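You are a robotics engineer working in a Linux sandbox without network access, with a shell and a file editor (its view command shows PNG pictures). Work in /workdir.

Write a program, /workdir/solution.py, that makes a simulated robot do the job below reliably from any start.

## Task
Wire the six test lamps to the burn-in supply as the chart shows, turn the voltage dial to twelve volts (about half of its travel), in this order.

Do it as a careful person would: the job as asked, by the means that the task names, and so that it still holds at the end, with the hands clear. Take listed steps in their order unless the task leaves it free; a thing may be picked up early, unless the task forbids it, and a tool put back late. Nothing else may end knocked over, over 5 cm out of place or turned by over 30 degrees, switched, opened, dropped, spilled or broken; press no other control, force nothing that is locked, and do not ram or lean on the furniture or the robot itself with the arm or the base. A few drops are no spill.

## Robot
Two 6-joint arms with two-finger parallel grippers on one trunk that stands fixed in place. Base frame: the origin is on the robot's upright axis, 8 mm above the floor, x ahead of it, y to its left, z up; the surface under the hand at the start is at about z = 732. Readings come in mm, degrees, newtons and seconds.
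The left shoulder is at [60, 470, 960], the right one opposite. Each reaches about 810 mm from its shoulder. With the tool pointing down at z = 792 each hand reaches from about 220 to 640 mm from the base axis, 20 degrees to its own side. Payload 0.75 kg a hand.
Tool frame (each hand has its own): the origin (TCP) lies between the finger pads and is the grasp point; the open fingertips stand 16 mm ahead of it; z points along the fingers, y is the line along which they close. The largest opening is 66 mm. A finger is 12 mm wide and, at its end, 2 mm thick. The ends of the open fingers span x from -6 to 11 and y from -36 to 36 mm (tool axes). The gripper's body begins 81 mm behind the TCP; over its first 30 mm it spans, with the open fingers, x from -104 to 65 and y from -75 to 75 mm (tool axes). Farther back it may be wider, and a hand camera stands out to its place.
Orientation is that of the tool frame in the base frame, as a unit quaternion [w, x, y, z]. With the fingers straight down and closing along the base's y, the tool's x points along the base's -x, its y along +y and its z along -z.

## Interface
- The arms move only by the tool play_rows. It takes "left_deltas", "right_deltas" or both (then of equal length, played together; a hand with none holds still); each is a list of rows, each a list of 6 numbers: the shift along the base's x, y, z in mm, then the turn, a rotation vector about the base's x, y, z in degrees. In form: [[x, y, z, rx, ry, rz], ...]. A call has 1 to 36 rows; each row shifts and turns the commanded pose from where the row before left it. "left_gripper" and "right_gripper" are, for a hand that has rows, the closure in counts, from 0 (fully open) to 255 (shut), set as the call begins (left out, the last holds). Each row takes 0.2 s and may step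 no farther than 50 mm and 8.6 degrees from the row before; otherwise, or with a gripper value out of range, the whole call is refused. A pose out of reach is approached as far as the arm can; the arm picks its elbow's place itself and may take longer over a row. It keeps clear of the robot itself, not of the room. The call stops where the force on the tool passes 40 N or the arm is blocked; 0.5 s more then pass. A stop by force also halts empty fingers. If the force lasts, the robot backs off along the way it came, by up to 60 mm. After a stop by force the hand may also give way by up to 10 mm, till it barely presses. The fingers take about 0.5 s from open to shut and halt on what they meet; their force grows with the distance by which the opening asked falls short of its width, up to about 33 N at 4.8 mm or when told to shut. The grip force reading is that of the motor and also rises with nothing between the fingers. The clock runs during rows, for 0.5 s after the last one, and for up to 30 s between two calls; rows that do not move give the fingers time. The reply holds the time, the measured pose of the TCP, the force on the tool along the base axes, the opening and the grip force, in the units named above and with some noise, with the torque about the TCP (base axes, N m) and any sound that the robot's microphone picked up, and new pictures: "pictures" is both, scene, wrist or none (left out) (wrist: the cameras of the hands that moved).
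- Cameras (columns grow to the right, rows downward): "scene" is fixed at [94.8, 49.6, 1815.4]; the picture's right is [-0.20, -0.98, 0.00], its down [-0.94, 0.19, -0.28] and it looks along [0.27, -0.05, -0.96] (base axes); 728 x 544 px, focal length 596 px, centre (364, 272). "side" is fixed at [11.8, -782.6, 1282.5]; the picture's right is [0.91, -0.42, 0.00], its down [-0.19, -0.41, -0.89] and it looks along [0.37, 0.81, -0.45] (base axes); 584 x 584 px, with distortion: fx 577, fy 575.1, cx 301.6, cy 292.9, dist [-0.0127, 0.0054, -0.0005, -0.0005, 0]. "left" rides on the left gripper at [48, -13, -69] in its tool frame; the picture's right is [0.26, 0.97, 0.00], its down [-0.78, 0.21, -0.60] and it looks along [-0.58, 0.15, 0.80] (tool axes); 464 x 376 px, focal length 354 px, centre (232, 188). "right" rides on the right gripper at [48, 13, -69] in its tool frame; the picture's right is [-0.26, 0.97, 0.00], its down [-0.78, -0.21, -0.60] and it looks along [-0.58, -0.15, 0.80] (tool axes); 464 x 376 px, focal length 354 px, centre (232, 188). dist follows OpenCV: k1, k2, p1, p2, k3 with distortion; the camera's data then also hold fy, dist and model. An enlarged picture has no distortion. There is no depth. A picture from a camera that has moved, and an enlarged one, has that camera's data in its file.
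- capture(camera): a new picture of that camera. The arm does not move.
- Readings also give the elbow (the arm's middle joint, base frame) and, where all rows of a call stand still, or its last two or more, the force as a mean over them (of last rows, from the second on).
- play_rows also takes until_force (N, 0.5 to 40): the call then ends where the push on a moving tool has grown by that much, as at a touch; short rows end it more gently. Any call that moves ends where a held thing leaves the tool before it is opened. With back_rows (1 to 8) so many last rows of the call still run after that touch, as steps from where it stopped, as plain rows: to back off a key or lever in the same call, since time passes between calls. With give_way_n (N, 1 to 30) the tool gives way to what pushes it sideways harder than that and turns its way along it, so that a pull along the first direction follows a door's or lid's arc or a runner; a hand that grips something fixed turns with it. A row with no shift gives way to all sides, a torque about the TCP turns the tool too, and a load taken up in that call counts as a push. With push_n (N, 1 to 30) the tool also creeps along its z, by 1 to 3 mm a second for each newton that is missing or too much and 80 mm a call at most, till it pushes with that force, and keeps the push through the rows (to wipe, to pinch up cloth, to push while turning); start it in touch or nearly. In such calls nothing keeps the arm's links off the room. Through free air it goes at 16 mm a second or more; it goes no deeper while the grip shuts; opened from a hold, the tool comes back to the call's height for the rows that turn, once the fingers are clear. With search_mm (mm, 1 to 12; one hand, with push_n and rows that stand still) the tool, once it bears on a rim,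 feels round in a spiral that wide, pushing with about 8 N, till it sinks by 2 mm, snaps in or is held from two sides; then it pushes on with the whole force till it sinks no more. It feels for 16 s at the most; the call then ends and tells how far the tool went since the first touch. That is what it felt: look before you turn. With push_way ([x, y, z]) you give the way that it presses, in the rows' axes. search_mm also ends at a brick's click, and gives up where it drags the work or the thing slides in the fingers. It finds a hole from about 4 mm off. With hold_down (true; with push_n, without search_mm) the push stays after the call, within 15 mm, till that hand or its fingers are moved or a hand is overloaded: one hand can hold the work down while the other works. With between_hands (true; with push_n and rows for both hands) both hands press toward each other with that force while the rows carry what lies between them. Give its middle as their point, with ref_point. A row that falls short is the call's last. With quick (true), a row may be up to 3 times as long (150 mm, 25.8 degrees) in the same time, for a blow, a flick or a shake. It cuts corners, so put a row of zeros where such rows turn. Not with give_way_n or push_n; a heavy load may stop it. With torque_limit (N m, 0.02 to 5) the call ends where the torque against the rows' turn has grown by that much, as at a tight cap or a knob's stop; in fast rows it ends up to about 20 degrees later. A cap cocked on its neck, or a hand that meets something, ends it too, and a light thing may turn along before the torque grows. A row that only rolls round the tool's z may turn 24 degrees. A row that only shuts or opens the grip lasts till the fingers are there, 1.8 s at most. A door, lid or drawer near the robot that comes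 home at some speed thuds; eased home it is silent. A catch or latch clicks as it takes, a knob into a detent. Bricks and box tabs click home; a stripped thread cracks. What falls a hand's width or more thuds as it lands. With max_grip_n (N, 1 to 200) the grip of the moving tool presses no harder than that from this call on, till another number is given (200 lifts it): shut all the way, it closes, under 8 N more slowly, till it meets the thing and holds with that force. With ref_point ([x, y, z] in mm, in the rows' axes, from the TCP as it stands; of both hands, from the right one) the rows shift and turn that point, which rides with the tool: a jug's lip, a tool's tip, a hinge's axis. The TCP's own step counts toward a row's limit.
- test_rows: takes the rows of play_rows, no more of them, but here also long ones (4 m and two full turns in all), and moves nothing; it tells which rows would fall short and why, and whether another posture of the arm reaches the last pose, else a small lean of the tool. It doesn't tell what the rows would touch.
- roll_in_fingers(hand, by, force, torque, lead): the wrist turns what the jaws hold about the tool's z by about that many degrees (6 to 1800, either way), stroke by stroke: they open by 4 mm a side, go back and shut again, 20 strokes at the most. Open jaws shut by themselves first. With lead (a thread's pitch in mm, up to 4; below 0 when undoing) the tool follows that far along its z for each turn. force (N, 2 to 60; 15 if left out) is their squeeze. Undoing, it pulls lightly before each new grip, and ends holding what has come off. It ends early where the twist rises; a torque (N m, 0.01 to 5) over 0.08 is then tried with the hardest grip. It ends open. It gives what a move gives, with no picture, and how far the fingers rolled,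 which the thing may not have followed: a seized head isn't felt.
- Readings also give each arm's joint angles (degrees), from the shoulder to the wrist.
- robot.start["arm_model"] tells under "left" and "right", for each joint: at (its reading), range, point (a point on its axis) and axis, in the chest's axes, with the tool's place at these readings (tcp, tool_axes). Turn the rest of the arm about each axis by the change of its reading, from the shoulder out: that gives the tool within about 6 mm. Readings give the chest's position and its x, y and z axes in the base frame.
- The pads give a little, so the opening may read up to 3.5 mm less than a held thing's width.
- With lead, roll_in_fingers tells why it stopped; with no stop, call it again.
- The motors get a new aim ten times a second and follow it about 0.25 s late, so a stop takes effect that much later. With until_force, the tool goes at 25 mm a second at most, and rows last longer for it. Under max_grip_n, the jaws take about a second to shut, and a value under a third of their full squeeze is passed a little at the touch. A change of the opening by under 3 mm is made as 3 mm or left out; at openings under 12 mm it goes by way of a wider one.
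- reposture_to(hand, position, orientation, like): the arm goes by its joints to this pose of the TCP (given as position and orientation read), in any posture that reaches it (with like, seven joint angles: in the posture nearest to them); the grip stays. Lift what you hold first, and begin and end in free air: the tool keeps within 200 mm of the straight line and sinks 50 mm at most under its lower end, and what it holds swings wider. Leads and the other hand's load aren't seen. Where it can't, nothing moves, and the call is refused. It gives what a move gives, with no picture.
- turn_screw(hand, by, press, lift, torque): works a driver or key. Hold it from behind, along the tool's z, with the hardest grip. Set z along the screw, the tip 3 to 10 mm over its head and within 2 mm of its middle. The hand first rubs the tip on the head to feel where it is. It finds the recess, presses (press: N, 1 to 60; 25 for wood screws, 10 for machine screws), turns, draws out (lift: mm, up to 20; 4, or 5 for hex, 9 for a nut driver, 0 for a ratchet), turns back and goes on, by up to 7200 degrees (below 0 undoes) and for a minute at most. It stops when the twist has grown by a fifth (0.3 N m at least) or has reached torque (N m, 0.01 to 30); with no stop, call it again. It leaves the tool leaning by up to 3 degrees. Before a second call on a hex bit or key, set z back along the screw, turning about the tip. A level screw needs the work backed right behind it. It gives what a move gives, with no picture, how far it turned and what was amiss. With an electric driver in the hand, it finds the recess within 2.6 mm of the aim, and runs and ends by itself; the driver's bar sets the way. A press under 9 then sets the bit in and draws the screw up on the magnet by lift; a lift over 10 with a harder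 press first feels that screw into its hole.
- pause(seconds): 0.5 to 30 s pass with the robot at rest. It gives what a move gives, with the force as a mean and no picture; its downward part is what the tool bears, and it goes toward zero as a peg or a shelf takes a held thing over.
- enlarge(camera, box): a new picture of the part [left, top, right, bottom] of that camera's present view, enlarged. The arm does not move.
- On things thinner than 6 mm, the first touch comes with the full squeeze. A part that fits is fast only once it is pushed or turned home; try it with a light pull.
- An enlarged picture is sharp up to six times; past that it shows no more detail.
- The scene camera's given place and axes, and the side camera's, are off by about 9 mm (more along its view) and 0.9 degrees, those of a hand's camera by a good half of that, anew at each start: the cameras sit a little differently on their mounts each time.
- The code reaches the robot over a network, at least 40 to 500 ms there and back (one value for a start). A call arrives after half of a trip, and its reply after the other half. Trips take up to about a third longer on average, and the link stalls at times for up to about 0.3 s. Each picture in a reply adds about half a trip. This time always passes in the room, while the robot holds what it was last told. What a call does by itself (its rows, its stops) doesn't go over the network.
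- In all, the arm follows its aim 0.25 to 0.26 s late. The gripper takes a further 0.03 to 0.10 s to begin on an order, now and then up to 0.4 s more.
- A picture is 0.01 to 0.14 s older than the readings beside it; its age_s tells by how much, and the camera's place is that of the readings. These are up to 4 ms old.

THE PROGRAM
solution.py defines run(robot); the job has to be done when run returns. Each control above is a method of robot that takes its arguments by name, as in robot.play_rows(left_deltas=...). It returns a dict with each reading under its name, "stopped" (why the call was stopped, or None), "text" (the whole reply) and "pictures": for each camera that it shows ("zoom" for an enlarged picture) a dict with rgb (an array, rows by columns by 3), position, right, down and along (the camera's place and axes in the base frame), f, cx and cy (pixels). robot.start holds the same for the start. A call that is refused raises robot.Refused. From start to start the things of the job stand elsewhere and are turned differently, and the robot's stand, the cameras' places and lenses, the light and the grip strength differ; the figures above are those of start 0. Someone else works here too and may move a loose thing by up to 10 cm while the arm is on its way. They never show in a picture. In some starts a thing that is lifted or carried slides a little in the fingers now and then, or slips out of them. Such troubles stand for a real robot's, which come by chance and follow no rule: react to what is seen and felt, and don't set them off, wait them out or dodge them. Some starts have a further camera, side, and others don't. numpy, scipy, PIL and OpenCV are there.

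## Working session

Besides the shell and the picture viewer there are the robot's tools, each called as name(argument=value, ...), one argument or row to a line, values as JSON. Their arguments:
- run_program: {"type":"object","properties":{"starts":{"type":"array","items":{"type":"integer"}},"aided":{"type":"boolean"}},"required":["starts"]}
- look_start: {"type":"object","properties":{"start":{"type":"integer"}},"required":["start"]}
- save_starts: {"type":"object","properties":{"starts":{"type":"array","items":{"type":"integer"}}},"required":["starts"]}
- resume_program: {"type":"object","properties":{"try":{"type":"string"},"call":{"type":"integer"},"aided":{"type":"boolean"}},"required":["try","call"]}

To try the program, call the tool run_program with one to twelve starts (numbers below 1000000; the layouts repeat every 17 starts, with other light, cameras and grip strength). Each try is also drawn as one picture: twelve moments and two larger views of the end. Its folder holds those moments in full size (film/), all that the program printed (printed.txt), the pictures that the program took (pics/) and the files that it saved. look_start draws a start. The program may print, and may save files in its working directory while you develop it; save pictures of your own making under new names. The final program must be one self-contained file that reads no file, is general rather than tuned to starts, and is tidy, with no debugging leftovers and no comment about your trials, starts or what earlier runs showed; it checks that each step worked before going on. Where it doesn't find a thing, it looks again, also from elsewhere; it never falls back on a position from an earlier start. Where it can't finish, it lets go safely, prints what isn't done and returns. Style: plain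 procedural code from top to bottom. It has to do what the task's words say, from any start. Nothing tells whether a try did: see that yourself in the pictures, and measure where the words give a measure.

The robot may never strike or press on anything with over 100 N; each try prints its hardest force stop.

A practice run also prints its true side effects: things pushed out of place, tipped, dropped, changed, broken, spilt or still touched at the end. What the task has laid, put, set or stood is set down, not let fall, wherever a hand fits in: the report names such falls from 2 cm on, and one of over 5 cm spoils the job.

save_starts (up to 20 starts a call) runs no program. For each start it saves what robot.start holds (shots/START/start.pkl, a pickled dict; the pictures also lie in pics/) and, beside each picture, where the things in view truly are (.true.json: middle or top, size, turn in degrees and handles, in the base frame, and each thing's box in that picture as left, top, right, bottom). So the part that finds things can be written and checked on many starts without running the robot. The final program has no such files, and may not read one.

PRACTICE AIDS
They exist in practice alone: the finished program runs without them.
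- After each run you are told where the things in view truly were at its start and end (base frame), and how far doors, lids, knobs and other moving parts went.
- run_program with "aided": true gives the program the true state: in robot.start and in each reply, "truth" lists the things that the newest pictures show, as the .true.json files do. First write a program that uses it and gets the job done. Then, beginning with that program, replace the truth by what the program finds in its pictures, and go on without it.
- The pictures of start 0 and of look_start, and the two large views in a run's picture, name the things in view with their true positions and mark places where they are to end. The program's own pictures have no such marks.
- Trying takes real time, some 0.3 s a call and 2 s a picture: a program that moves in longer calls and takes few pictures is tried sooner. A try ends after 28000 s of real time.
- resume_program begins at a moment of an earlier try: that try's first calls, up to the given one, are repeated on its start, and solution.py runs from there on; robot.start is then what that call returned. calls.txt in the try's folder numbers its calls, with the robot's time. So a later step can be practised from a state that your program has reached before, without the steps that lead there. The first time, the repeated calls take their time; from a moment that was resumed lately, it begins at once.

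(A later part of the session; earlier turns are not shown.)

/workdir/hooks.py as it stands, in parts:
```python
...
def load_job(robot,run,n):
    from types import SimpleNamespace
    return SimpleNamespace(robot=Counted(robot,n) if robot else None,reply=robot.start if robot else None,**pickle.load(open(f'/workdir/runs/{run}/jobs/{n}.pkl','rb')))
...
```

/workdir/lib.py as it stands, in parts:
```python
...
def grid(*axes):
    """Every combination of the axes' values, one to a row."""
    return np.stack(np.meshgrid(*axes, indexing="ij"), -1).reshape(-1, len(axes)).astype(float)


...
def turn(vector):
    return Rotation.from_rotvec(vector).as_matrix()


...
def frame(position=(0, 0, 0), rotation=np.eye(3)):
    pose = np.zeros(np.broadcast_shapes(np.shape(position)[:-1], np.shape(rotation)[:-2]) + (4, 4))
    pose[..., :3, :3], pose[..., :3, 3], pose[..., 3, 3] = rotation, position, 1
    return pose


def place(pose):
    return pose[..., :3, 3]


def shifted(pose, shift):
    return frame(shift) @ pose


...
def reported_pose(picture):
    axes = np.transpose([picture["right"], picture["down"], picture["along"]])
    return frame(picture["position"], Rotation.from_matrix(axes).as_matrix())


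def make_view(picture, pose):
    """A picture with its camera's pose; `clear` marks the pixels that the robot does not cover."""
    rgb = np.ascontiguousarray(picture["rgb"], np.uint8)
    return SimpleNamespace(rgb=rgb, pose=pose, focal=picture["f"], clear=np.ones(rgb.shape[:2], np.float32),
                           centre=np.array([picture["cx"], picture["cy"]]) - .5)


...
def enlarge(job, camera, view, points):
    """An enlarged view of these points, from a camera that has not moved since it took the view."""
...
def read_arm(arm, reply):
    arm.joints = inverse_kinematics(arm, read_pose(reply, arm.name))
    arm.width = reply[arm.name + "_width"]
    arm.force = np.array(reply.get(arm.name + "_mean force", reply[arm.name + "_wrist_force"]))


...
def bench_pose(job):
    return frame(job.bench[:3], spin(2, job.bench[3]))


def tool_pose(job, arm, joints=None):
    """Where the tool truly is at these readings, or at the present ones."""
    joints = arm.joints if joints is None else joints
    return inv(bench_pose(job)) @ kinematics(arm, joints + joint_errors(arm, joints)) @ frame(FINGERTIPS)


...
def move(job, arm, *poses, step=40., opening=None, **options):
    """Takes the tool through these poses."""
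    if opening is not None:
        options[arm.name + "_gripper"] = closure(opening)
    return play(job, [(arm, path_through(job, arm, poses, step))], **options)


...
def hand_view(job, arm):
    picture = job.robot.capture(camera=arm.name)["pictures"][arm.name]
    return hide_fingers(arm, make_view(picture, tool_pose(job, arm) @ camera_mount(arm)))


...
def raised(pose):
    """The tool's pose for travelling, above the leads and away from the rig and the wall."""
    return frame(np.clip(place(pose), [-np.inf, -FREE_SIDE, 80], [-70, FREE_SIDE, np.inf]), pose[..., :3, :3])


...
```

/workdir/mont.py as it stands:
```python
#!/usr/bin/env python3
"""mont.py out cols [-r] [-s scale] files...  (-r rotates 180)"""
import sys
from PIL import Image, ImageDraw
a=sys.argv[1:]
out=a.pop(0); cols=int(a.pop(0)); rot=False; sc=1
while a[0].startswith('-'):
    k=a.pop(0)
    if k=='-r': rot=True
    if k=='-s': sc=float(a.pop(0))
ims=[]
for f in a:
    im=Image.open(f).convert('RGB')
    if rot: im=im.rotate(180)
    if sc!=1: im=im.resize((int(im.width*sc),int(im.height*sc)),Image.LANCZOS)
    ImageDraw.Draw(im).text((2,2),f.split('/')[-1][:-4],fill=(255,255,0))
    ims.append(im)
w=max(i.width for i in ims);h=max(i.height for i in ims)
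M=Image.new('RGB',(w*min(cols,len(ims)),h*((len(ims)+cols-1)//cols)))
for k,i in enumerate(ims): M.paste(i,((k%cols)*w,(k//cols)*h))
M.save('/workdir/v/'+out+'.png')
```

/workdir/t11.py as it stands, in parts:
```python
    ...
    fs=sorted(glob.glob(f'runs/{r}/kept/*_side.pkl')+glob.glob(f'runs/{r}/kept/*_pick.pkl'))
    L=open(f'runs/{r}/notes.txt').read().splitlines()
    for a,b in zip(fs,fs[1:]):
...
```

```bash
cd /workdir && cat src/d_plug.py src/e_start.py && cat x5.py build.py hooks.py common.py
```

```text
# ---------------------------------------------------------------- seeing plugs

TONES = {"red": (3, -3, 0), "yellow": (2, 2, -4), "green": (0, 5, -5), "blue": (0, -5, 5),
         "white": (3, 0, 0), "black": (0, -2.5, 0)}


def likeness(view, colour):
    """For each pixel, from 0 to 1, how much it looks like a lead of this colour on the teal mat."""
    rgb = blurred(view.rgb, .8)
    mat = (rgb[..., 0] < .55 * rgb[..., 1]) & (np.abs(rgb[..., 2] / (rgb[..., 1] + 1) - 1.1) < .25)
    if mat.mean() > .05:
        rgb[..., 2] *= 1.1 / np.median(rgb[mat][:, 2] / rgb[mat][:, 1])
    red, green, blue = np.moveaxis(rgb / (rgb.max(2, keepdims=True) + 8), 2, 0)
    if colour == "red":
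        return ramp(red - np.maximum(1.2 * green, blue), 0, .3)
    if colour == "yellow":
        return ramp(np.minimum(red, green) - blue, .05, .25)
    if colour == "green":
        return ramp(green - np.maximum(1.3 * red, blue), .03, .22)
    if colour == "blue":
        return ramp(blue - np.maximum(red, green), .17, .32)
    mat_light = cv2.blur(rgb[..., 1] * mat, (151, 151)) + .01 * np.median(rgb[..., 1]) + .01
    light = rgb[..., 1] * (cv2.blur(mat.astype(np.float32), (151, 151)) + .01) / mat_light
    neutral = ramp(np.abs(blue - 1.03 * green), .28, .16) * ramp(red - green, .25, .15)
    if colour == "white":
        return neutral * ramp(red, .4, .65) * ramp(light, .85, 1.1)
    return neutral * np.maximum(ramp(red, .35, .6) * ramp(light, 1.05, .85), ramp(light, .5, .3))


def on_mat(view):
    """Marks the pixels that show the mat, or something narrow that lies on it."""
    red, green, _ = np.moveaxis(blurred(view.rgb, 1.5), 2, 0)
    size = int(45 * view.focal * -view.pose[2, 2] / view.pose[2, 3]) | 1
    mat = cv2.morphologyEx(np.uint8((red < .72 * green) & (green > 30)), cv2.MORPH_OPEN, np.ones((3, 3)))
    return cv2.morphologyEx(mat, cv2.MORPH_CLOSE, np.ones((size, size)))


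def tone(view, colour):
    """An image in which a plug of this colour stands higher than the mat, the rig and the room."""
    return np.log(blurred(view.rgb, .8) + 25) @ np.float32(TONES[colour])


def plug_look(view, colour):
    return view, np.dstack([2 * likeness(view, colour), tone(view, colour)])


def shown_share(view, plug):
    return sample(view.clear, project(view, transform(plug, grid([-26, -14, 0, 14], [-8, 8], [3])))).mean()


def plug_outline(eye):
    """Points of a plug's silhouette from this place in its frame, with their outward directions."""
    rounding = 2.5
    corners = grid(*[(-half, half) for half in PLUG_HALF - rounding])
    sideways = unit(np.cross(eye, X))
    axes = np.array([sideways, np.cross(unit(eye), sideways), -unit(eye)])

    def flat(points):
        local = (points - eye) @ axes.T
        return (local[:, :2] / local[:, 2:] * norm(eye)).astype(np.float32)

    hull = corners[cv2.convexHull(flat(corners), returnPoints=False)[:, 0]]
    points, ways = [], []
    for start, end in zip(hull, np.roll(hull, -1, 0)):
        way = unit(np.cross(end - start, start - eye))
        way *= np.sign(way @ start)
        count = 9 if start[0] != end[0] else 5
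        points += list(np.linspace(start, end, count) + rounding * way)
        ways += [way] * count
    points, ways = np.array(points), np.array(ways)
    stubs = flat(grid([-30, -26, -22, -18, 17, 20, 23], [0], [0]))
    free = norm(flat(points + ways)[:, None] - stubs, axis=2).min(1) > 4.2
    points, ways = list(points[free]), list(ways[free])
    for x, side in grid([-17, -19, -21, -23], [-1, 1]):
        point = x * X + side * sideways * np.interp(x, [-24, -14], [3.1, 4.6])
        if cv2.pointPolygonTest(flat(hull), flat(point[None])[0].tolist(), True) < -rounding - 1:
            points.append(point)
            ways.append(side * sideways)
    return np.array(points), np.array(ways)


def outline_match(view, image, poses):
    """For each pose, how well the image falls off across the plug's silhouette (1 at best)."""
    points, ways = plug_outline(place(inv(poses[0]) @ view.pose))
    shown = sample(view.clear, project(view, transform(poses[0], points + ways))) > .99
    offsets = np.array([-1, 1])[:, None] * [.3, .8, 2.]
    probes = points[shown] + offsets[..., None, None] * ways[shown]
    local = transform(inv(view.pose) @ poses, probes.reshape(-1, 3))
    values = sample(image, local[..., :2] * (view.focal / local[..., 2:]) + view.centre)
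    values = values.reshape(len(poses), 2, -1)
    channels = np.atleast_3d(image).shape[2]
    return np.tanh(values[:, 0] - values[:, 1]).clip(-.3).sum(1) / (3 * channels * max(shown.sum(), 12))


def fit_plug(looks, guess, spread, rounds=12):
    """The plug's pose that best fits these (view, image) pairs, and its match in each.

    `spread` is how far the guess may be off along and about the plug's own axes.
    """
    draws = np.random.default_rng(0).standard_normal((rounds, 500, 6))
    draws[:, 0] = 0
    mean, shape = np.zeros(6), np.eye(6)
    for draw in draws:
        trials = mean + draw @ shape.T
        poses = guess @ frame((trials * spread)[:, :3], turn((trials * spread)[:, 3:]))
        matches = np.array([outline_match(view, image, poses) for view, image in looks])
        best = trials[np.argsort(.006 * (trials ** 2).sum(1) - matches.sum(0))[:30]]
        mean, shape = best.mean(0), np.linalg.cholesky(np.cov(best.T) + .15 * shape @ shape.T)
    return poses[0], matches[:, 0]


def plug_template(yaw):
    """Weights for a plan at 2 mm a pixel that favour a plug with this heading."""
    along, across, _ = (grid(range(-34, 35, 2), range(-34, 35, 2), [0]) @ spin(2, yaw)).T.reshape(3, 35, 35)
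    off_body = np.maximum(np.abs(along) - 13, np.abs(across) - 5.5)
    off_boot = np.maximum(np.abs(along + 23) - 9, np.abs(across) - 1.8)
    around = (off_body > 4) & (off_body < 9) & (off_boot > 3)
    pin = (np.abs(along - 25) < 7) & (np.abs(across) < 3)
    return sum(weight * area / area.sum()
               for weight, area in ((1, off_body < 0), (.2, off_boot < 0), (-1, around), (-.2, pin)))


def spot_plugs(view, image):
    """Plugs that lie on the bench, as (match, pose), from a view and its likeness to their colour."""
    xs, ys = np.arange(-320, 60, 2.), np.arange(-710, 710, 2.)
    plan = sample(image * view.clear, project(view, grid(xs, ys, [8]).reshape(len(xs), -1, 3)))
    plan[xs > -3] = 0
    solid = cv2.blur(plan, (5, 5)) - cv2.blur(plan, (25, 25))
    solid *= (xs[:, None] > BENCH_FRONT - 3) & (np.abs(ys) < BENCH_SIDE - 6)
    yaws = np.radians(np.arange(0, 360, 10))
    templates, plugs = [plug_template(yaw) for yaw in yaws], []
    for _ in range(6):
        row, column = np.unravel_index(solid.argmax(), solid.shape)
        if solid[row, column] < .5:
            break
        window = plan[row - 30:row + 31, column - 30:column + 31]
        scores = np.array([cv2.filter2D(window, -1, template)[20:41, 20:41] for template in templates])
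        k, i, j = np.unravel_index(scores.argmax(), scores.shape)
        x, y = xs[row + i - 10], ys[column + j - 10]
        solid[row - 8:row + 9, column - 8:column + 9] = 0
        if scores[k, i, j] > .5:
            solid[np.hypot(xs[:, None] - x, ys - y) < 20] = 0
            guess = frame((x, y, PLUG_HALF[2]), spin(2, yaws[k]))
            pose, match = fit_plug([(view, 2 * image)], guess, [2, 1.5, 0, 0, 0, .1], rounds=5)
            plugs.append(((match[0] + scores[k, i, j]) / 2 - .2 * ramp(shown_share(view, pose), 1, .75), pose))
    return plugs


# ---------------------------------------------------------------- getting to know the place

def make_job(robot):
    """All that the program learns. `bench` is the bench frame's place and turn, at first a mere guess."""
    arms = [make_arm(robot.start, "left", 1), make_arm(robot.start, "right", -1)]
    return SimpleNamespace(robot=robot, reply=robot.start, arms=arms, sounds="", scene_pose=None, rough_bench=None,
                           bench=np.array([500, 0, USUAL_HEIGHT, 0]), unknowns=np.zeros(4 + 2 * len(ERROR_SPREAD)),
                           chart={}, wired={}, ends=[], cover={}, phantoms={colour: [] for colour in COLOURS},
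                           draws=Counter(), setbacks=Counter(), misses=Counter())


def park(job, arms):
    """Lifts these arms and folds them back, out of the scene camera's way."""
    for step in (45, 25, 15):
        paths = []
        for arm in arms:
            rest = inverse_kinematics(arm, frame((30, arm.side * 170, 1060), attitude(-90 * arm.side, 0)))
            lifted = kinematics(arm, arm.joints)
            lifted[2, 3] = max(lifted[2, 3], job.bench[2] + 130)
            path = route(arm, arm.joints, inverse_kinematics(arm, lifted), step)
            paths.append((arm, path + route(arm, path[-1], rest, step)))
        if not play(job, paths):
            return


def scene_view(job):
    park(job, job.arms)
    picture = job.robot.capture(camera="scene")["pictures"]["scene"]
    reported = inv(bench_pose(job)) @ reported_pose(picture)
    return make_view(picture, reported if job.scene_pose is None else job.scene_pose)


def hand_views(job, x, y, z, yaw, tilt):
    """Views of the hand cameras, with the left hand in this pose and the right one in its mirror image."""
    poses = [frame((x, arm.side * y, z), attitude(arm.side * yaw, tilt)) for arm in job.arms]
    play(job, [(arm, path_through(job, arm, [pose])) for arm, pose in zip(job.arms, poses)],
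         left_gripper=0, right_gripper=0)
    return [hand_view(job, arm) for arm in job.arms]


def fit_scene(job):
    """Finds the scene camera's true pose from the edges of the rig; tells whether they fit."""
    view = scene_view(job)
    parts = [enlarge(job, "scene", view, grid([-20, 120], [y - 165, y + 165], [0, 90])) for y in (290, 0, -290)]
    edges, fits = rig_edges(place(view.pose)), []
    for offset in grid([0, -18, 18], [0, -18, 18], [0]):
        for chosen in (edges, edges[edges[:, 2] >= BAND_TOP]):
            rough = fit_camera([reposed(part, shifted(view.pose, offset)) for part in parts], chosen,
                               np.array([50, 0, BOX_TOP]), (15, .012), (10, 7, 5, 3))
            fits += [fit_camera([reposed(part, shifted(rough.pose, shift * X)) for part in parts], edges,
                                rough.pivot, (15, .008), (2, 2, 2)) for shift in (-4, 0, 4)]
    fit = max(fits, key=lambda fit: fit.agreeing * ramp((view.pose @ inv(fit.pose))[2, 2], .995, .999))
    note('scene', fit.agreeing, fit.found, np.degrees(np.arccos((view.pose @ inv(fit.pose))[2, 2])))  #DEV
    if is_sound(fit) and fit.agreeing > 150:
        job.scene_pose = fit.pose
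    return job.scene_pose is not None


def track_rig(views, pivot):
    return fit_camera(views, rig_edges(place(views[0].pose)), pivot, (8, .03), (6, 4, 3, 2, 1.5, 1.5))


def search_rig(view, pivot):
    """Fits a hand camera to the rig when its pose may be far off."""
    edges = rig_edges(place(view.pose))
    fits = [fit_camera([reposed(view, pose)], edges, pivot, (15, .06), (12, 10, 8, 5, 3, 2, 1.5))
            for pose in (view.pose, *likely_turns(view))]
    best = max(fits, key=lambda fit: fit.agreeing * (1.15 if fit is fits[0] else 1))
    return track_rig([reposed(view, best.pose)], best.pivot)


def calibrate_arms(job):
    """Shows the rig to both hand cameras from several sides."""
    views = {arm.name: [] for arm in job.arms}
    for x, y, z, yaw, tilt in ((-170, 130, 185, -15, 15), (-140, 220, 140, 0, 10), (-110, 350, 80, -45, 20),
                               (-60, 260, 60, 0, 12), (-100, 200, 70, 45, 25), (-90, 120, 60, -10, 35)):
        paths = []
        for arm in job.arms:
            poses = frame((x, arm.side * y + job.bench[1] * -.5, z),
                          attitude(arm.side * yaw, tilt - np.array([0, 8, 16, 24])))
            pose = poses[np.minimum(comfort(joints_for(job, arm, poses)), 5).argmax()]
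            paths.append((arm, path_through(job, arm, [pose])))
        play(job, paths)
        for arm in job.arms:
            view = hand_view(job, arm)
            fit = search_rig(view, place(tool_pose(job, arm)))
            views[arm.name].append(view)
            note('cal', arm.name, fit.agreeing, fit.found, difference(view.pose, fit.pose) * D6)  #DEV
            if is_sound(fit):
                arm.sightings.append(sighting(fit, arm.joints, (.4, .002)))
        calibrate(job)
    for arm in job.arms:
        own = reposed(views[arm.name][0], arm.mount)
        own.rgb, own.clear = np.max([view.rgb for view in views[arm.name]], 0), np.ones_like(own.clear)
        fit = fit_camera([own], finger_edges(arm.width), np.zeros(3), (6, .01), (12, 10, 7, 4, 2, 1, 1), 1)
        note('fingers', fit.agreeing, difference(camera_mount(arm), fit.pose) * D6)  #DEV
        if is_sound(fit):
            arm.finger_fit = sighting(fit, None, (.15, .008))
    calibrate(job)
    note('bench', job.bench * [1, 1, 1, 57.3], [arm.error[:6] * 57.3 for arm in job.arms])  #DEV
    return all(len(arm.sightings) >= 4 for arm in job.arms)



def guess_bench(job, views):
    """Puts the bench frame where these views show the supply; tells whether they do."""
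    score, x, y, yaw = max(find_supply(reposed(view, bench_pose(job) @ view.pose)) for view in views)
    note('supply', score, x, y, yaw)  #DEV
    if score > .55:
        job.bench = job.rough_bench = np.array([x, y, USUAL_HEIGHT, yaw])
    return score > .55


def locate_rig(job):
    """Finds the rig, with the hand cameras if the scene camera fails, and calibrates cameras and arms on it."""
    first_guess = job.bench
    if guess_bench(job, [scene_view(job)]) and fit_scene(job) and calibrate_arms(job):
        return True
    job.bench = first_guess
    return guess_bench(job, hand_views(job, -200, 170, 390, -30, -10)) and calibrate_arms(job) and fit_scene(job)


def run(robot):
    robot = Counted(robot)
    PEEK.extend(['side', 'scene'])
    job = make_job(robot)
    locate_rig(job)
    job.chart = {"red": "A2", "yellow": "B4", "blue": "C1", "white": "D3", "green": "E6", "black": "F5"}
    for _ in range(11):
        survey(job)
        if not any(stage(job, end) == DRAW for end in job.ends):
            break
        plan = plan_next(job)
        if not move_plug(job, plan):
            job.setbacks[plan.end.socket] += 1
#!/usr/bin/env python3
"""build.py [final] : src/*.py -> lib.py (dev) and solution.py"""
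import glob,sys,re
text=''.join(open(f).read() for f in sorted(glob.glob('/workdir/src/*.py')))
open('/workdir/lib.py','w').write(text)
if 'final' in sys.argv:
    open('/workdir/solution.py','w').write(''.join(l for l in text.splitlines(True) if '#DEV' not in l).rstrip()+'\n')
elif len(sys.argv)>1:
    open('/workdir/solution.py','w').write(text+open(sys.argv[1]).read())
"""dev hooks"""
import numpy as np, pickle, os, time, cv2, sys
np.set_printoptions(precision=1,suppress=True,linewidth=250)
D6=np.array([1,1,1,57.3,57.3,57.3])
_S=dict(n=0,k=0,t=0)
def note(*a):
    s=' '.join(('%.2f'%x if isinstance(x,(float,np.floating)) else ' '.join(str(x).replace('array','').split())) for x in a)
    if os.getcwd()=='/workdir':print(s);return
    with open('notes.txt','a') as f:f.write(f"[{_S['n']}] {s}\n")
class Counted:
    def __init__(s,r,n=0):s.r=r;s.start=r.start;s.Refused=r.Refused;_S['n']=n
    def __getattr__(s,name):
        def call(**k):
            try:r=getattr(s.r,name)(**k)
            except s.Refused as e:note('REFUSED',name,e);raise
            _S['n']+=1
            if 'left_position' in r:pickle.dump(dict(n=_S['n'],name=name,args=k,reply={a:b for a,b in r.items() if a!='pictures'}),open('log.pkl','ab'))
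            extra=[l for l in r['text'].splitlines() if not l.startswith(('left_','right_','time_s','chest','left joints allow','right joints allow'))]
            if name=='play_rows' and extra and extra!=['ok']:
                with open('texts.txt','a') as f:f.write(f"[{_S['n']}] {extra}\n")
            if r.get('stopped'):note('STOPPED',r['stopped'])
            return r
        return call
def save_job(job):
    os.makedirs('jobs',exist_ok=True)
    pickle.dump({k:v for k,v in vars(job).items() if k not in('robot','reply')},open(f"jobs/{_S['n']}.pkl",'wb'))
def load_job(robot,run,n):
    from types import SimpleNamespace
    return SimpleNamespace(robot=Counted(robot,n) if robot else None,reply=robot.start if robot else None,**pickle.load(open(f'/workdir/runs/{run}/jobs/{n}.pkl','rb')))
def keep(tag,**k):
    os.makedirs('kept',exist_ok=True);_S['k']+=1
    import gzip
    pickle.dump(k,gzip.open(f"kept/{_S['n']:04d}_{tag}.pkl",'wb',1))
def kept(f):
    import gzip
    return pickle.load(gzip.open(f))
def overlay(view,pose,guess=None):
    import lib
    im=view.rgb.copy()
    for P,c in((guess,(0,255,255)),(pose,(255,0,255))):
        if P is None:continue
        pts,_=lib.plug_outline(lib.place(np.linalg.inv(P)@view.pose))
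        for u in lib.project(view,lib.transform(P,np.r_[pts,[[24,0,0]]])):cv2.circle(im,tuple(int(np.clip(a,-1e4,1e4)+.5) for a in u),1 if P is pose else 0,c,-1)
    return im
def draw(tag,view,pose,guess=None):
    os.makedirs('drawn',exist_ok=True);cv2.imwrite(f"drawn/{_S['n']:04d}_{tag}.png",overlay(view,pose,guess)[...,::-1])
def pp(P):
    from scipy.spatial.transform import Rotation
    return np.r_[P[:3,3],Rotation.from_matrix(P[:3,:3]).as_euler('ZYX',degrees=True)]
def tilt_of(g):return np.degrees(np.arctan2(g[0,2],-g[2,2]))
def mosaic(views,job,name=None):
    import lib
    G=lib.grid(np.arange(10,-270,-1.),np.arange(640,-640,-1.),[8]).reshape(280,-1,3);im=np.zeros(G.shape,np.uint8)
    for t in views[::-1]:
        u=lib.project(t,G);m=lib.sample(np.ones_like(t.clear),u)>.99;im[m]=lib.sample(t.rgb,u)[m]
    for e in job.ends:
        for p in [e.plug]:
            q=lib.transform(p,[[-16,9,0],[16,9,0],[26,0,0],[16,-9,0],[-16,-9,0]]);cv2.polylines(im,[np.c_[640-q[:,1],10-q[:,0]].round().astype(np.int32)],False,(255,0,255),1)
    os.makedirs('drawn',exist_ok=True);cv2.imwrite(name or f"drawn/{_S['n']:04d}_plan.png",im[...,::-1])
PEEK=[]
def peek(job):
    for c in PEEK:
        if c in job.robot.start['pictures']:job.robot.capture(camera=c)
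import glob,json,os
from lib import *
RUNS=['012_start0','013_start1','014_start2','013_start3','012_start4','013_start5','012_start6','013_start7','013_start8','013_start9','013_start10','014_start11','014_start12','013_start13','014_start14','014_start15','014_start16']
def first_job(r):
    n=min(int(os.path.basename(f)[:-4]) for f in glob.glob(f'runs/{r}/jobs/*.pkl'))
    return load_job(None,r,n)
def pic(r,n):
    f=glob.glob(f'runs/{r}/pics/{n:03d}_*.png')[0]
    j=json.load(open(f[:-4]+'.json'));j['rgb']=cv2.imread(f)[...,::-1]
    return j
CHART={"red": "A2", "yellow": "B4", "blue": "C1", "white": "D3", "green": "E6", "black": "F5"}
```

```bash
cd /workdir && diff -r src_018 src | head -250; cat sm.py notes.py dm.py t15.py; ls; ls -d */ | head -50
```

```text
diff -r src_018/b_arm.py src/b_arm.py
169c169
<     send(job, {arm.name: [STILL] * 4}, **{arm.name + "_gripper": closure(opening)})
---
>     return send(job, {arm.name: [STILL] * 4}, **{arm.name + "_gripper": closure(opening)})
diff -r src_018/f_plan.py src/f_plan.py
126c126,127
<     hemmed = ramp(crowding(job, end, transform(end.plug, beside)), .01, .06)
---
>     least_hemmed, best_roll = ((0, 0), (.7, 14), (.7, -14))[job.misses[end.colour] % 3] if end.match else (0, 0)
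>     hemmed = ramp(crowding(job, end, transform(end.plug, beside)), .01, .06).clip(least_hemmed)
131c132
<     costs = strain(job, arm, tools) + strain(job, arm, raised(tools)) + .4 * np.abs(rolls) + turns
---
>     costs = strain(job, arm, tools) + strain(job, arm, raised(tools)) + .4 * np.abs(rolls - best_roll) + turns
177,178c178,179
< def outer_spots(job, end):
<     """Poses far out for a lamp's plug, in which its whole lead lies on that lamp's half, with their costs.
---
> def lanes(job, end):
>     """Poses far out for a plug, with its lead stretched along that half of the bench, and their costs.
180c181
<     The other plug trails straight after the one that is pulled, and should stop before its socket.
---
>     The farther out a lead's socket on the supply is, the nearer to the rig it should lie.
182,184c183,184
<     heads = grid(range(-215, -34, 10), end.side * np.arange(500, 571, 10), [PLUG_HALF[2]])
<     ways = heads - tail_of(job, end)
<     spots = frame(heads, spin(2, np.arctan2(ways[:, 1], ways[:, 0])))
---
>     x, y, slant = grid(range(-185, -44, 10), end.side * np.arange(500, 571, 10), range(-10, 11, 2)).T
>     spots = frame(np.c_[x, y, np.full(len(x), PLUG_HALF[2])], spin(2, np.radians(90 * end.side + slant)))
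186a187,188
>     outward = end.side * SOCKET_Y[job.chart[end.colour][1]]
>     lane = np.interp(outward, [21, 105], [-165, -60])
188,191c190,193
<     costs += 150 * crowding(job, end, cable) + 20 * ramp(plug_distance(job, end, cable), 12, -4)
<     costs += .3 * np.abs(end.side * tails[:, 1, 3] - np.clip(end.side * SOCKET_Y[job.chart[end.colour][1]] - 10, 30, 85))
<     costs += 12 * ramp(tails[:, 0, 3], -60, -20) + 12 * ramp(tails[:, 0, 3], -195, -235)
<     return spots, costs + .13 * np.abs(heads[:, 0] - end.plug[0, 3]) + 6 * ramp(heads[:, 0], -185, -215)
---
>     costs += 100 * crowding(job, end, cable) + 20 * ramp(plug_distance(job, end, cable), 12, -4)
>     costs += .3 * np.abs(end.side * tails[:, 1, 3] - np.clip(outward - 10, 30, 85))
>     costs += .2 * np.abs(tails[:, 0, 3] - lane) + .15 * np.abs(x - lane)
>     return spots, costs + 30 * ramp(np.abs(tails[:, 0, 3] + 112), 55, 95)
222c224
<     holds = [SimpleNamespace(**{**vars(end), "plug": pose_along(end.course, index), "inset": 2.2 * index})
---
>     holds = [SimpleNamespace(**{**vars(end), "plug": pose_along(end.course, index), "inset": 2.2 * index, "match": 0})
269a272,273
>     if stage(job, end) == DRAW:
>         return 20 * sum(end.burdens.values())
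273,278c277,280
<             total += 40 * end.burdens[other.colour]
<             if stage(job, end) != DRAW:
<                 beyond = other.side * (other.plug[1, 3] - line)
<                 winds = ramp(beyond, -80, -30) * (other.side * (SOCKET_Y[other.socket] - line) < 0)
<                 buried = ramp(abs(beyond), 65, 45) * ramp(other.plug[0, 3], -100, -75)
<                 total += 50 * winds + 20 * ramp(abs(beyond), 100, 40) + 100 * buried
---
>             beyond = other.side * (other.plug[1, 3] - line)
>             winds = ramp(beyond, -80, -30) * (other.side * (SOCKET_Y[other.socket] - line) < 0)
>             buried = ramp(abs(beyond), 65, 45) * ramp(other.plug[0, 3], -100, -75)
>             total += 40 * end.burdens[other.colour] + 50 * winds + 20 * ramp(abs(beyond), 100, 40) + 100 * buried
285c287
<         return plan_laying(job, end, *outer_spots(job, end))
---
>         return plan_laying(job, end, *lanes(job, end))
diff -r src_018/g_skill.py src/g_skill.py
175,177c175,177
<     """The plug's pose without its roll, which the fingers will undo, and without a slight pitch."""
<     pitch = np.arcsin(-plug[2, 0])
<     return frame(place(plug), spin(2, heading(plug)) @ spin(1, pitch * (abs(pitch) > .09)))
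---
>     """The plug's pose without its roll, which the fingers will undo, without a slight pitch, and not in the bench."""
>     pitch, sunk = np.arcsin(-plug[2, 0]), max(PLUG_HALF[2] - plug[2, 3], 0)
>     return frame(place(plug) + .8 * sunk * Z, spin(2, heading(plug)) @ spin(1, pitch * (abs(pitch) > .09)))
266c266
<     target = shifted(target, max(0, min(plug[2, 3] - PLUG_HALF[2], 2) - 1 - lowest) * Z)
---
>     target = shifted(target, max(0, min(plug[2, 3] - PLUG_HALF[2], 1) - lowest) * Z)
273c273,275
<     set_opening(job, arm, 0)
---
>     if set_opening(job, arm, 0):
>         move(job, arm, shifted(tool_pose(job, arm), 1.5 * Z))
>         set_opening(job, arm, 0)
291a294,311
> # The way down for a hoisted plug: how far before its spot, how high, and what share of the hand's lean is left.
> HOIST_ARC = ((570, 500, 1), (420, 465, .85), (305, 395, .6), (185, 295, .35), (95, 195, .15), (40, 100, 0))
> 
> 
> def hoist(job, arm, held, spot):
>     """Lifts the held lead clear of the others and trails it down the lane to this spot, keeping it taut."""
>     leans, yaws, shorts = grid(range(30, 101, 10), range(-80, 21, 20), range(0, 121, 30)).T[..., None]
>     behind, heights, shares = np.transpose(HOIST_ARC)
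>     axes = spin(2, np.radians(arm.side * yaws * shares)) @ spin(1, -np.radians(leans * shares))
>     places = transform(spot, (shorts * shares ** 8 - behind)[..., None] * X + heights[:, None] * Z)
>     places[:, 0, 0] = places[:, 0, 0].clip(-140, -90)
>     poses = frame(places, axes @ (spot @ inv(held))[:3, :3])
>     costs = (strain(job, arm, poses) + .02 * (leans + np.abs(yaws) + 2 * shorts)).sum(1)
>     if np.isfinite(costs.min()):
>         move(job, arm, *poses[costs.argmin()], step=22)
>     note('  hoist', leans[costs.argmin()], yaws[costs.argmin()], shorts[costs.argmin()], costs.min(), arm.width, place(spot @ frame(-LEAD_LENGTH * X)))  #DEV
> 
> 
446c466
<         if clearance(job, seated, 13) < 0 or comfort(joints_for(job, arm, seated)) < -5:
---
>         if clearance(job, seated, 13) < 1 or comfort(joints_for(job, arm, seated)) < -5:
465d484
<     job.misses[end.colour] += 1
467,470c486
<     if plan is None:
<         note('FAILED look')  #DEV
<         return False
<     held = pick(job, plan)
---
>     held = plan and pick(job, plan)
472,473c488,491
<         note('FAILED pick')  #DEV
<         let_go(job, plan.arm)
---
>         note('FAILED', 'pick' if plan else 'look')  #DEV
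>         if plan:
>             let_go(job, plan.arm)
>         job.misses[end.colour] += 1
477a496,497
>     if drawing and plan.end is end:
>         hoist(job, plan.arm, held, plan.spot)
"""sm.py [-a] RUN...: one line per plug move (only troubled ones unless -a)"""
import sys,re,glob
al='-a' in sys.argv
runs=[r.split('/')[1] for a in sys.argv[1:] if a!='-a' for r in sorted(glob.glob(f'runs/{a}' if '_' in a else f'runs/{a}_*'),key=lambda s:int(s.split('start')[1]))]
for run in runs:
    out=''
    for l in open(f'runs/{run}/notes.txt'):
        w=l.split();v=[float(x) for x in re.findall(r'-?\d+\.\d*|inf',l[l.index(']'):])]
        if w[1]=='survey' and 'missing 0' not in l:out+='\n!'+l.strip()
        if w[1]=='PLAN':out+=f"\n{w[0]} {w[2][:3]}{w[3]}{w[4][0]}{'' if 'None' in w else '>' if 'draw' in w else '*!'}{'C' if 'cable' in w else ''}{'R' if 'rev' in w else ''} ({v[0]:.0f},{v[1]:.0f},{v[3]:.0f}) t{v[4]:.0f} r{w[w.index('roll')+1]}"
        if w[1]=='side':out+=f" s{max(v[:5]):.0f}({v[5]:.0f},{v[6]:.0f},{v[7]:.0f})"
        if w[1]=='replan':out+=f" re{v[0]:.0f}{w[3][0]}{'' if w[-1]=='None' else '*!'}"
        if w[1]=='both':out+=f" b{v[0]:.0f},{v[1]:.0f}(z{v[8]:.0f} p{v[6]:.0f})"
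        if w[1]=='at':out+=f" at({v[0]:.0f},{v[1]:.0f},{v[2]:.0f})"
        if w[1]=='width':out+=f" w{v[0]:.1f}"
        if w[1]=='insert':out+=f" |c{v[0]:.0f} r{w[3]} e{v[1]:.0f}"
        if w[1]=='own':out+=f" m{v[-7]:.0f}({v[-6]:.0f},{v[-4]:.0f},p{v[-2]:.0f})"
        if w[1]=='stir':out+='~'
        if w[1]=='pin':last=v
        if w[1]=='pin' and 'snap' in l:out+=f" S{v[9]:.0f}"
        if w[1]=='STOPPED':out+=' X!'
        if w[1] in('FAILED','no','gave','check','search','REFUSED','stray','traced','UNSEATED','LOOSE'):out+=' !'+' '.join(w[1:])
    print('==',run)
    for l in out.split('\n'):
        if l and (al or '!' in l or l.count('|')>1):print(l.replace('!',''))
import sys,re
run,a,b=sys.argv[1],int(sys.argv[2]),int(sys.argv[3]);pat=sys.argv[4] if len(sys.argv)>4 else '.'
for l in open(f'/workdir/runs/{run}/notes.txt'):
    n=int(l[1:l.index(']')])
    if a<=n<=b and re.search(pat,l):print(re.sub(r'stopped in row (\d+) \((\w+) hand\): the force on the tool passed its limit at (\d+) N.*',r'row \1 \2 \3N',l.rstrip())[:200])
"""dm.py out cols scale run:lo-hi[:tags] ... : montage of drawn pictures"""
import sys,glob,os,subprocess
fs=[]
for a in sys.argv[4:]:
    p=a.split(':');lo,hi=map(int,p[1].split('-'));tags=p[2].split(',') if len(p)>2 else ['side','pre']
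    for f in sorted(glob.glob(f'runs/{p[0]}/drawn/*.png')):
        n,t=os.path.basename(f)[:-4].split('_')
        if lo<=int(n)<=hi and t in tags:fs.append(f)
subprocess.run(['python','mont.py',sys.argv[1],sys.argv[2]]+([] if 'plan' in fs[0] else ['-r'])+['-s',sys.argv[3]]+fs)
from common import *
import sys,time,lib
def states(r,only=None):
    for f in sorted(glob.glob(f'runs/{r}/kept/*tiles*')):
        n=int(os.path.basename(f)[:4])
        if only and n not in only:continue
        m=max(x for x in (int(os.path.basename(g)[:-4]) for g in glob.glob(f'runs/{r}/jobs/*.pkl')) if x<=n)
        job=load_job(None,r,m)
        if not hasattr(job,'chart'):job.phantoms={c:[] for c in CHART};job.chart=CHART;job.misses=Counter()
        yield n,job,kept(f)['views']
def resurvey(job,views):
    for v in views[:3]:v.clear[:]=1
    m=read_bench(job,views,check_sockets(job,views[:3]));guess_hidden(job,m)
    for e in job.ends:note_crossings(job,e)
def show(p):
    print(None) if p is None else note('PLAN %.0f'%p.cost,p.end.colour,p.end.socket,p.end.inset,p.arm.name,pp(p.end.plug)[:4],'tilt',tilt_of(p.grip),place(p.grip),'roll',p.roll,None if p.spot is None else pp(p.spot)[:4])
if __name__=='__main__':
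  for a in sys.argv[1:]:
    r,*ns=a.split(':')
    for n,job,views in states(r,[int(x) for x in ns]):
        print('==',r,n);t=time.time();resurvey(job,views);t1=time.time();p=plan_next(job);show(p);print('%.1f %.1f'%(t1-t,time.time()-t1))
        if p and os.environ.get('M'):job.misses[p.end.colour]=2;t=time.time();show(plan_next(job));print('%.1f'%(time.time()-t))
__pycache__
build.py
cal.pkl
cal2.pkl
common.py
crop.py
dev.py
dm.py
drawn
e.py
e1.py
e2.py
e3.py
e4.py
e5.py
e6.py
e7.py
ed.py
empty.py
hooks.py
jobs.pkl
kin.py
lib.py
mont.py
notes.py
o1.txt
o2.txt
pf.py
pics
pins.py
pins2.py
pl.py
runs
servo.py
shots
sm.py
solution.py
src
src_012
src_015
src_016
src_018
start0
t1.py
t10.py
t11.py
t12.py
t13.py
t14.py
t15.py
t16.py
t17.py
t18.py
t19.py
t2.py
t20.py
t21.py
t22.py
t3.py
t4.py
t5.py
t6.py
t7.py
t8.py
t9.py
tiles.pkl
tr.py
v
vis.py
x1.py
x2.py
x3.py
x4.py
x5.py
__pycache__/
drawn/
pics/
runs/
shots/
src/
src_012/
src_015/
src_016/
src_018/
start0/
v/
```

```bash
cd /workdir && fs=""; for s in 51 59 61 67; do fs="$fs $(ls runs/020_start$s/drawn/*plan.png | head -1)"; done; python mont.py a 1 -s 1 $fs; ls runs | tail -30; cat runs/018_start51/printed.txt | tail -5
```

```text
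017_start6
017_start7
017_start8
017_start9
018_start51
018_start52
018_start53
018_start54
018_start55
018_start56
018_start57
018_start63
018_start64
018_start65
018_start66
018_start67
019_start51
019_start53
019_start63
019_start64
019_start66
019_start67
020_start51
020_start58
020_start59
020_start60
020_start61
020_start62
020_start63
020_start67
13CA24B 30 thud, thudpop, poppop
Not done: wiring the lamps, setting the dial to twelve volts
Sockets without their plug: D E F 5 6
```

View /workdir/v/a.png

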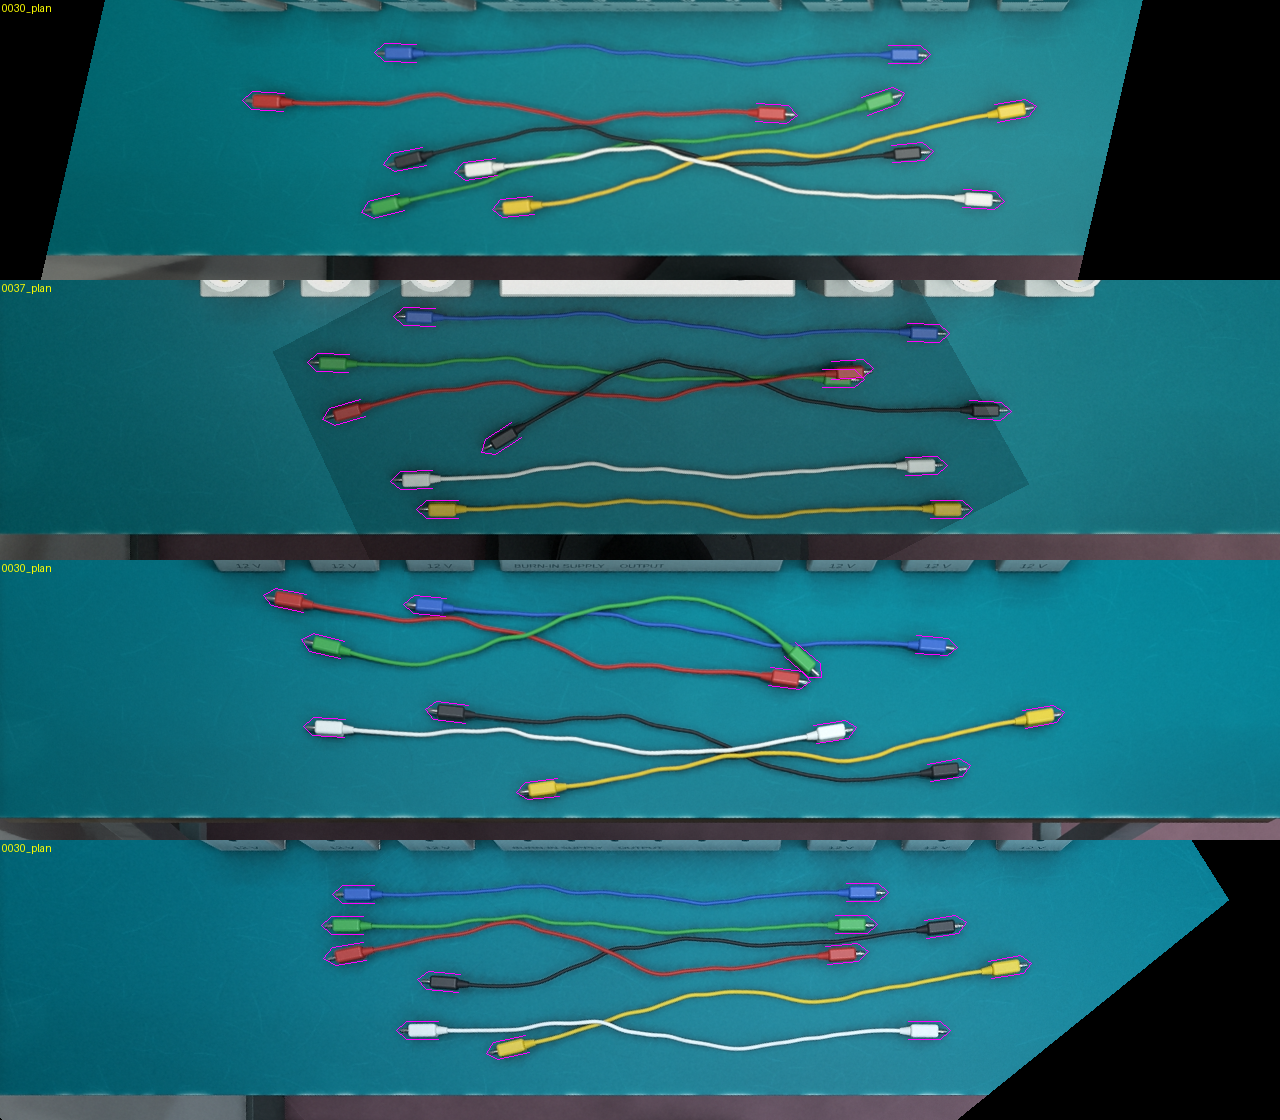

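```bash
cd /workdir && cat > t23.py <<'E'
"""per draw: how far other plugs were moved"""
from common import *
import sys,re
def draws(r):
    ns=sorted(int(os.path.basename(g)[:-4]) for g in glob.glob(f'runs/{r}/jobs/*.pkl'))
    L=open(f'runs/{r}/notes.txt').read().splitlines()
    plans=[(int(l[1:l.index(']')]),l) for l in L if ' PLAN ' in l]
    out=[]
    for i in range(len(ns)-2):
        pl=[l for n,l in plans if ns[i]<=n<ns[i+1]]
        if not pl or 'draw' not in pl[0]:continue
        a,b=load_job(None,r,ns[i+1]),load_job(None,r,ns[i+2])
        c,s=pl[0].split()[2:4]
        A={e.socket:e for e in a.ends};B={e.socket:e for e in b.ends}
        mv={k:norm(place(A[k].plug)-place(B[k].plug)) if k in B else 999 for k in A if A[k].colour!=c}
        k=max(mv,key=mv.get)
        out.append((ns[i],c,{x[:3]:round(float(v),1) for x,v in A[s].burdens.items() if v>.1},k,mv[k],min(e.plug[0,3] for e in b.ends)))
    return out
for a in sys.argv[1:]:
    tot=[]
    for r in sorted(glob.glob(f'runs/{a}_*'),key=lambda s:int(s.split('start')[1])):
        r=r[5:];d=draws(r);tot+=d
        print(r[9:],'L%d'%(int(r[9:])%17),' '.join(f"{c[:3]}{''.join(k[:3]+str(v) for k,v in b.items()).join('()') if b else ''}{f':{k}{m:.0f}@{n}' if m>25 else ''}" for n,c,b,k,m,x in d))
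    for nm,sel in(('free',[t for t in tot if not t[2]]),('burdened',[t for t in tot if t[2]])):
        print(a,nm,len(sel),'>25',sum(t[4]>25 for t in sel),'>80',sum(t[4]>80 for t in sel))
E
python t23.py 017 018 020
```

```text
0 L0 
1 L1 
3 L3 
4 L4 
5 L5 
6 L6 
7 L7 
8 L8 
9 L9 
12 L12 
16 L16 
39 L5 
017 free 0 >25 0 >80 0
017 burdened 0 >25 0 >80 0Traceback (most recent call last):
  File "/workdir/t23.py", line 22, in <module>
    r=r[5:];d=draws(r);tot+=d
              ~~~~~^^^
  File "/workdir/t23.py", line 16, in draws
    k=max(mv,key=mv.get)
ValueError: max() iterable argument is empty
```

```bash
cd /workdir && sed -i "s/        k=max(mv,key=mv.get)/        if not mv:continue\n        k=max(mv,key=mv.get)/" t23.py && python t23.py 018 020; grep -c PLAN runs/017_start0/notes.txt; grep PLAN runs/017_start0/notes.txt | head -3
```

```text
51 L0 red whi gre(whi2.0) yel(gre1.0whi1.0):F183@95 whi:F226@124 blu yel gre:F47@240 yel:F192@276 bla bla bla(yel4.0):6349@403 bla(yel1.0whi4.0):D252@844 bla(yel1.0whi4.0) bla(yel1.0whi4.0):D249@914 gre(yel1.0whi4.0):D999@947 gre(yel1.0whi4.0) gre(red1.0blu1.0whi2.0bla3.0):D999@1386
52 L1 whi yel gre(blu0.2) bla red(gre1.0):6144@118 gre(bla3.0):2144@142 red:E64@166 blu(red1.0gre1.0):E111@189 gre(bla1.0)
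53 L2 bla yel whi red(whi1.0):3129@96 whi:A117@119 red(whi1.0):D113@142 whi:A104@165 red(whi1.0):3102@189 gre(red1.0):A165@212 blu
54 L3 yel whi gre red(gre1.0):E168@91 gre:A164@111 red(gre1.0):E162@135 gre:254@155 blu bla
55 L4 bla yel:5132@49 bla(yel1.0):4136@69 yel:598@89 bla gre blu(gre1.0):6189@147 gre:1166@167 blu whi(yel1.0gre3.0) red(yel4.0whi1.0):D101@226 whi(gre1.0)
56 L5 whi yel gre gre blu bla(red1.0):A32@127 red(bla1.0):F224@146 bla(red1.0):A187@169 red(bla1.0):F187@188 bla(red1.0):A175@211 red(bla1.0):5174@235
57 L6 bla gre red blu yel whi
63 L12 whi bla(whi3.0) yel red gre(red1.0):2166@107 red:E137@126 blu gre whi(bla4.0)
64 L13 whi yel blu red(bla1.0) bla(red1.0):A140@119 red:F130@143 bla(red1.0):A133@166 red:F73@190 bla gre(bla2.3)
65 L14 gre blu(gre1.0):E185@50 gre:C178@69 blu(gre1.0):E181@89 gre:145@108 red yel bla whi(yel1.0):4128@185 yel:392@208 whi:430@231
66 L15 gre red blu whi yel bla(red1.0whi1.0):A139@143 red:570@166 bla(whi1.0) bla(whi1.0) bla(whi4.0):356@258 bla(whi1.0) whi(bla3.0):582@535 bla(whi1.0):337@558 whi(bla2.0)
67 L16 whi yel(whi2.0):D104@49 whi:455@72 yel blu gre red bla(red1.0):A181@185 red:F161@208 bla(red1.0):A147@231 red:5105@254 bla
018 free 79 >25 22 >80 14
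018 burdened 52 >25 37 >80 34
51 L0 red blu whi gre(bla1.0) yel(whi2.0)
58 L7 whi yel gre red bla
59 L8 whi yel blu bla(red1.0blu1.0):A91@118 red(bla1.0):F312@147 gre(red1.0bla3.0):F345@168
60 L9 whi gre red bla blu
61 L10 yel whi gre blu:2406@92
62 L11 red bla gre blu whi
63 L12 whi bla red gre blu
67 L16 whi yel blu gre bla(red1.0gre1.0)
020 free 34 >25 1 >80 1
020 burdened 6 >25 3 >80 3
0
```

```bash
cd /workdir && python notes.py 020_start61 88 120 'PLAN|width|hoist|at '; python notes.py 020_start59 110 200 'PLAN|width|hoist|at '; python notes.py 020_start67 130 200 'PLAN|width|hoist|at '; sed -n 105,116p runs/020_start61/calls.txt | cut -c1-150; cat x4.py
```

```text
[95] PLAN blue C left [-35.6 210.7 6.5 85.7] tilt 10.00 [-4.9 0. -0.8] roll -21 [-75. 560. 6.5 92. ] draw
[102] at [-0.3 0.2 0.2 -0. -0.1 0.1] 23.00
[103] width 12.00
[106] hoist [60.] [-20.] [0.] 9.60 12.00 [-57.7 65.3 6.5]
[116] PLAN black F right [-199.8 -304.2 6.5 -80. ] tilt 20.00 [-3.7 0. -3.6] roll 0 [-115. -550. 6.5 -92. ] draw
[111] hoist [60.] [-20.] [0.] 9.60 12.10 [-45. 75. 6.5]
[128] PLAN black F right [-119.9 -344.8 6.5 -93.2] tilt 20.00 [-3.7 0. -3.6] roll 0 [-105. -550. 6.5 -88. ] draw
[136] at [-0.4 -1.6 -1. -0.1 -0.1 -0.3] 22.90
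[137] width 11.90
[140] hoist [70.] [-60.] [0.] 15.60 11.90 [-122.3 -55.3 6.5]
[150] PLAN red A left [-126.8 203. 6.5 82. ] tilt 20.00 [ 2.9 0. -2.4] roll 0 [-105. 550. 6.5 90. ] draw
[157] at [ 0.7 -0.1 -0.4 -0.3 0. 0.1] 23.10
[158] width 11.90
[161] hoist [60.] [-20.] [0.] 9.83 11.90 [-105. 55. 6.5]
[171] PLAN green E right [ -88.8 -196.1 6.5 -92.2] tilt 10.00 [-4.9 0. -0.8] roll 0 [ -65. -570. 6.5 -90. ] draw
[179] at [-1.6 -0.3 -1.5 0.1 0.1 -0. ] 22.70
[180] width 12.30
[183] hoist [70.] [-40.] [0.] 14.74 12.10 [-65. -75. 6.5]
[193] PLAN red A left [-114.8 412.4 6.5 86.4] tilt 20.00 [-4.3 0. -1.8] roll 0 [-105. 550. 6.5 92. ] draw
[200] at [ 0.8 0.1 0.6 0.2 -0.1 -0.1] 22.70
[131] PLAN black F right [ -76.8 -301.1 6.5 -84.7] tilt 10.00 [-4.9 0. -0.8] roll 0 [-105. -550. 6.5 -86. ] draw
[138] at [-0. -0. -1.1 -0. 0.2 -0.2] 23.00
[139] width 11.90
[142] hoist [70.] [-40.] [0.] 13.20 11.90 [-139.5 -56.2 6.5]
[156] PLAN red A left [-104.4 293.6 6.5 82.3] tilt 10.00 [-4.9 0. -0.8] roll 0 [-115. 550. 6.5 96. ] draw
[163] at [-1.1 -0.1 -0.3 -0.2 -0.1 -0.4] 22.70
[164] width 13.00
[167] hoist [60.] [-40.] [0.] 12.85 11.90 [-63.3 57.7 6.5]
105 238.6 s play_rows
106 243.6 s play_rows
107 245.7 s play_rows
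108 247.7 s play_rows
109 248.8 s play_rows
110 250.5 s play_rows
111 252.9 s play_rows
112 260.0 s play_rows
113 260.3 s capture
114 260.6 s enlarge
115 261.0 s enlarge
116 261.4 s enlarge


def run(robot):
    robot = Counted(robot)
    job = make_job(robot)
    park(job, job.arms)
    if not (locate_rig(job) and calibrate_arms(job)):
        print('no cal'); return
    park(job, job.arms); save_job(job)
    views = scene_tiles(job); missing = survey(job, views); keep('tiles', views=views, wired=job.wired); mosaic(views, job)
    print(missing, set_dial(job))
    for arm in job.arms:
        move(job, arm, frame((-40, 140 * arm.side, 330), attitude(-10 * arm.side, 30)), opening=66)
        v = hand_view(job, arm); keep('chart', view=v)
```

```bash
cd /workdir && cat > x6.py <<'E'


def run(robot):
    job = load_job(robot, '020_start61', 113)
    for arm in job.arms:
        read_arm(arm, robot.start); arm.lead = np.zeros(6)
    arm = job.arms[0]
    tool = tool_pose(job, arm)
    def look():
        hand_view(job, arm)
        p = job.robot.capture(camera='side')['pictures']['side']
        v = make_view(p, inv(bench_pose(job)) @ reported_pose(p))
        enlarge(job, 'side', v, place(tool_pose(job, arm)) + grid([-70, 70], [-70, 70], [-70, 50]))
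    look()
    up = raised(shifted(tool, 22 * Z))
    move(job, arm, shifted(tool, 22 * Z), up, step=20); look()
    lean = frame(place(up) + 40 * Z, turn([1.1, 0, 0]) @ up[:3, :3])
    move(job, arm, lean, step=20); look()
    move(job, arm, shifted(lean, 100 * Z - 50 * Y), step=20); look()
E
ls runs/020_start61/jobs; python build.py x6.py
```

```text
113.pkl
134.pkl
27.pkl
48.pkl
70.pkl
92.pkl
```

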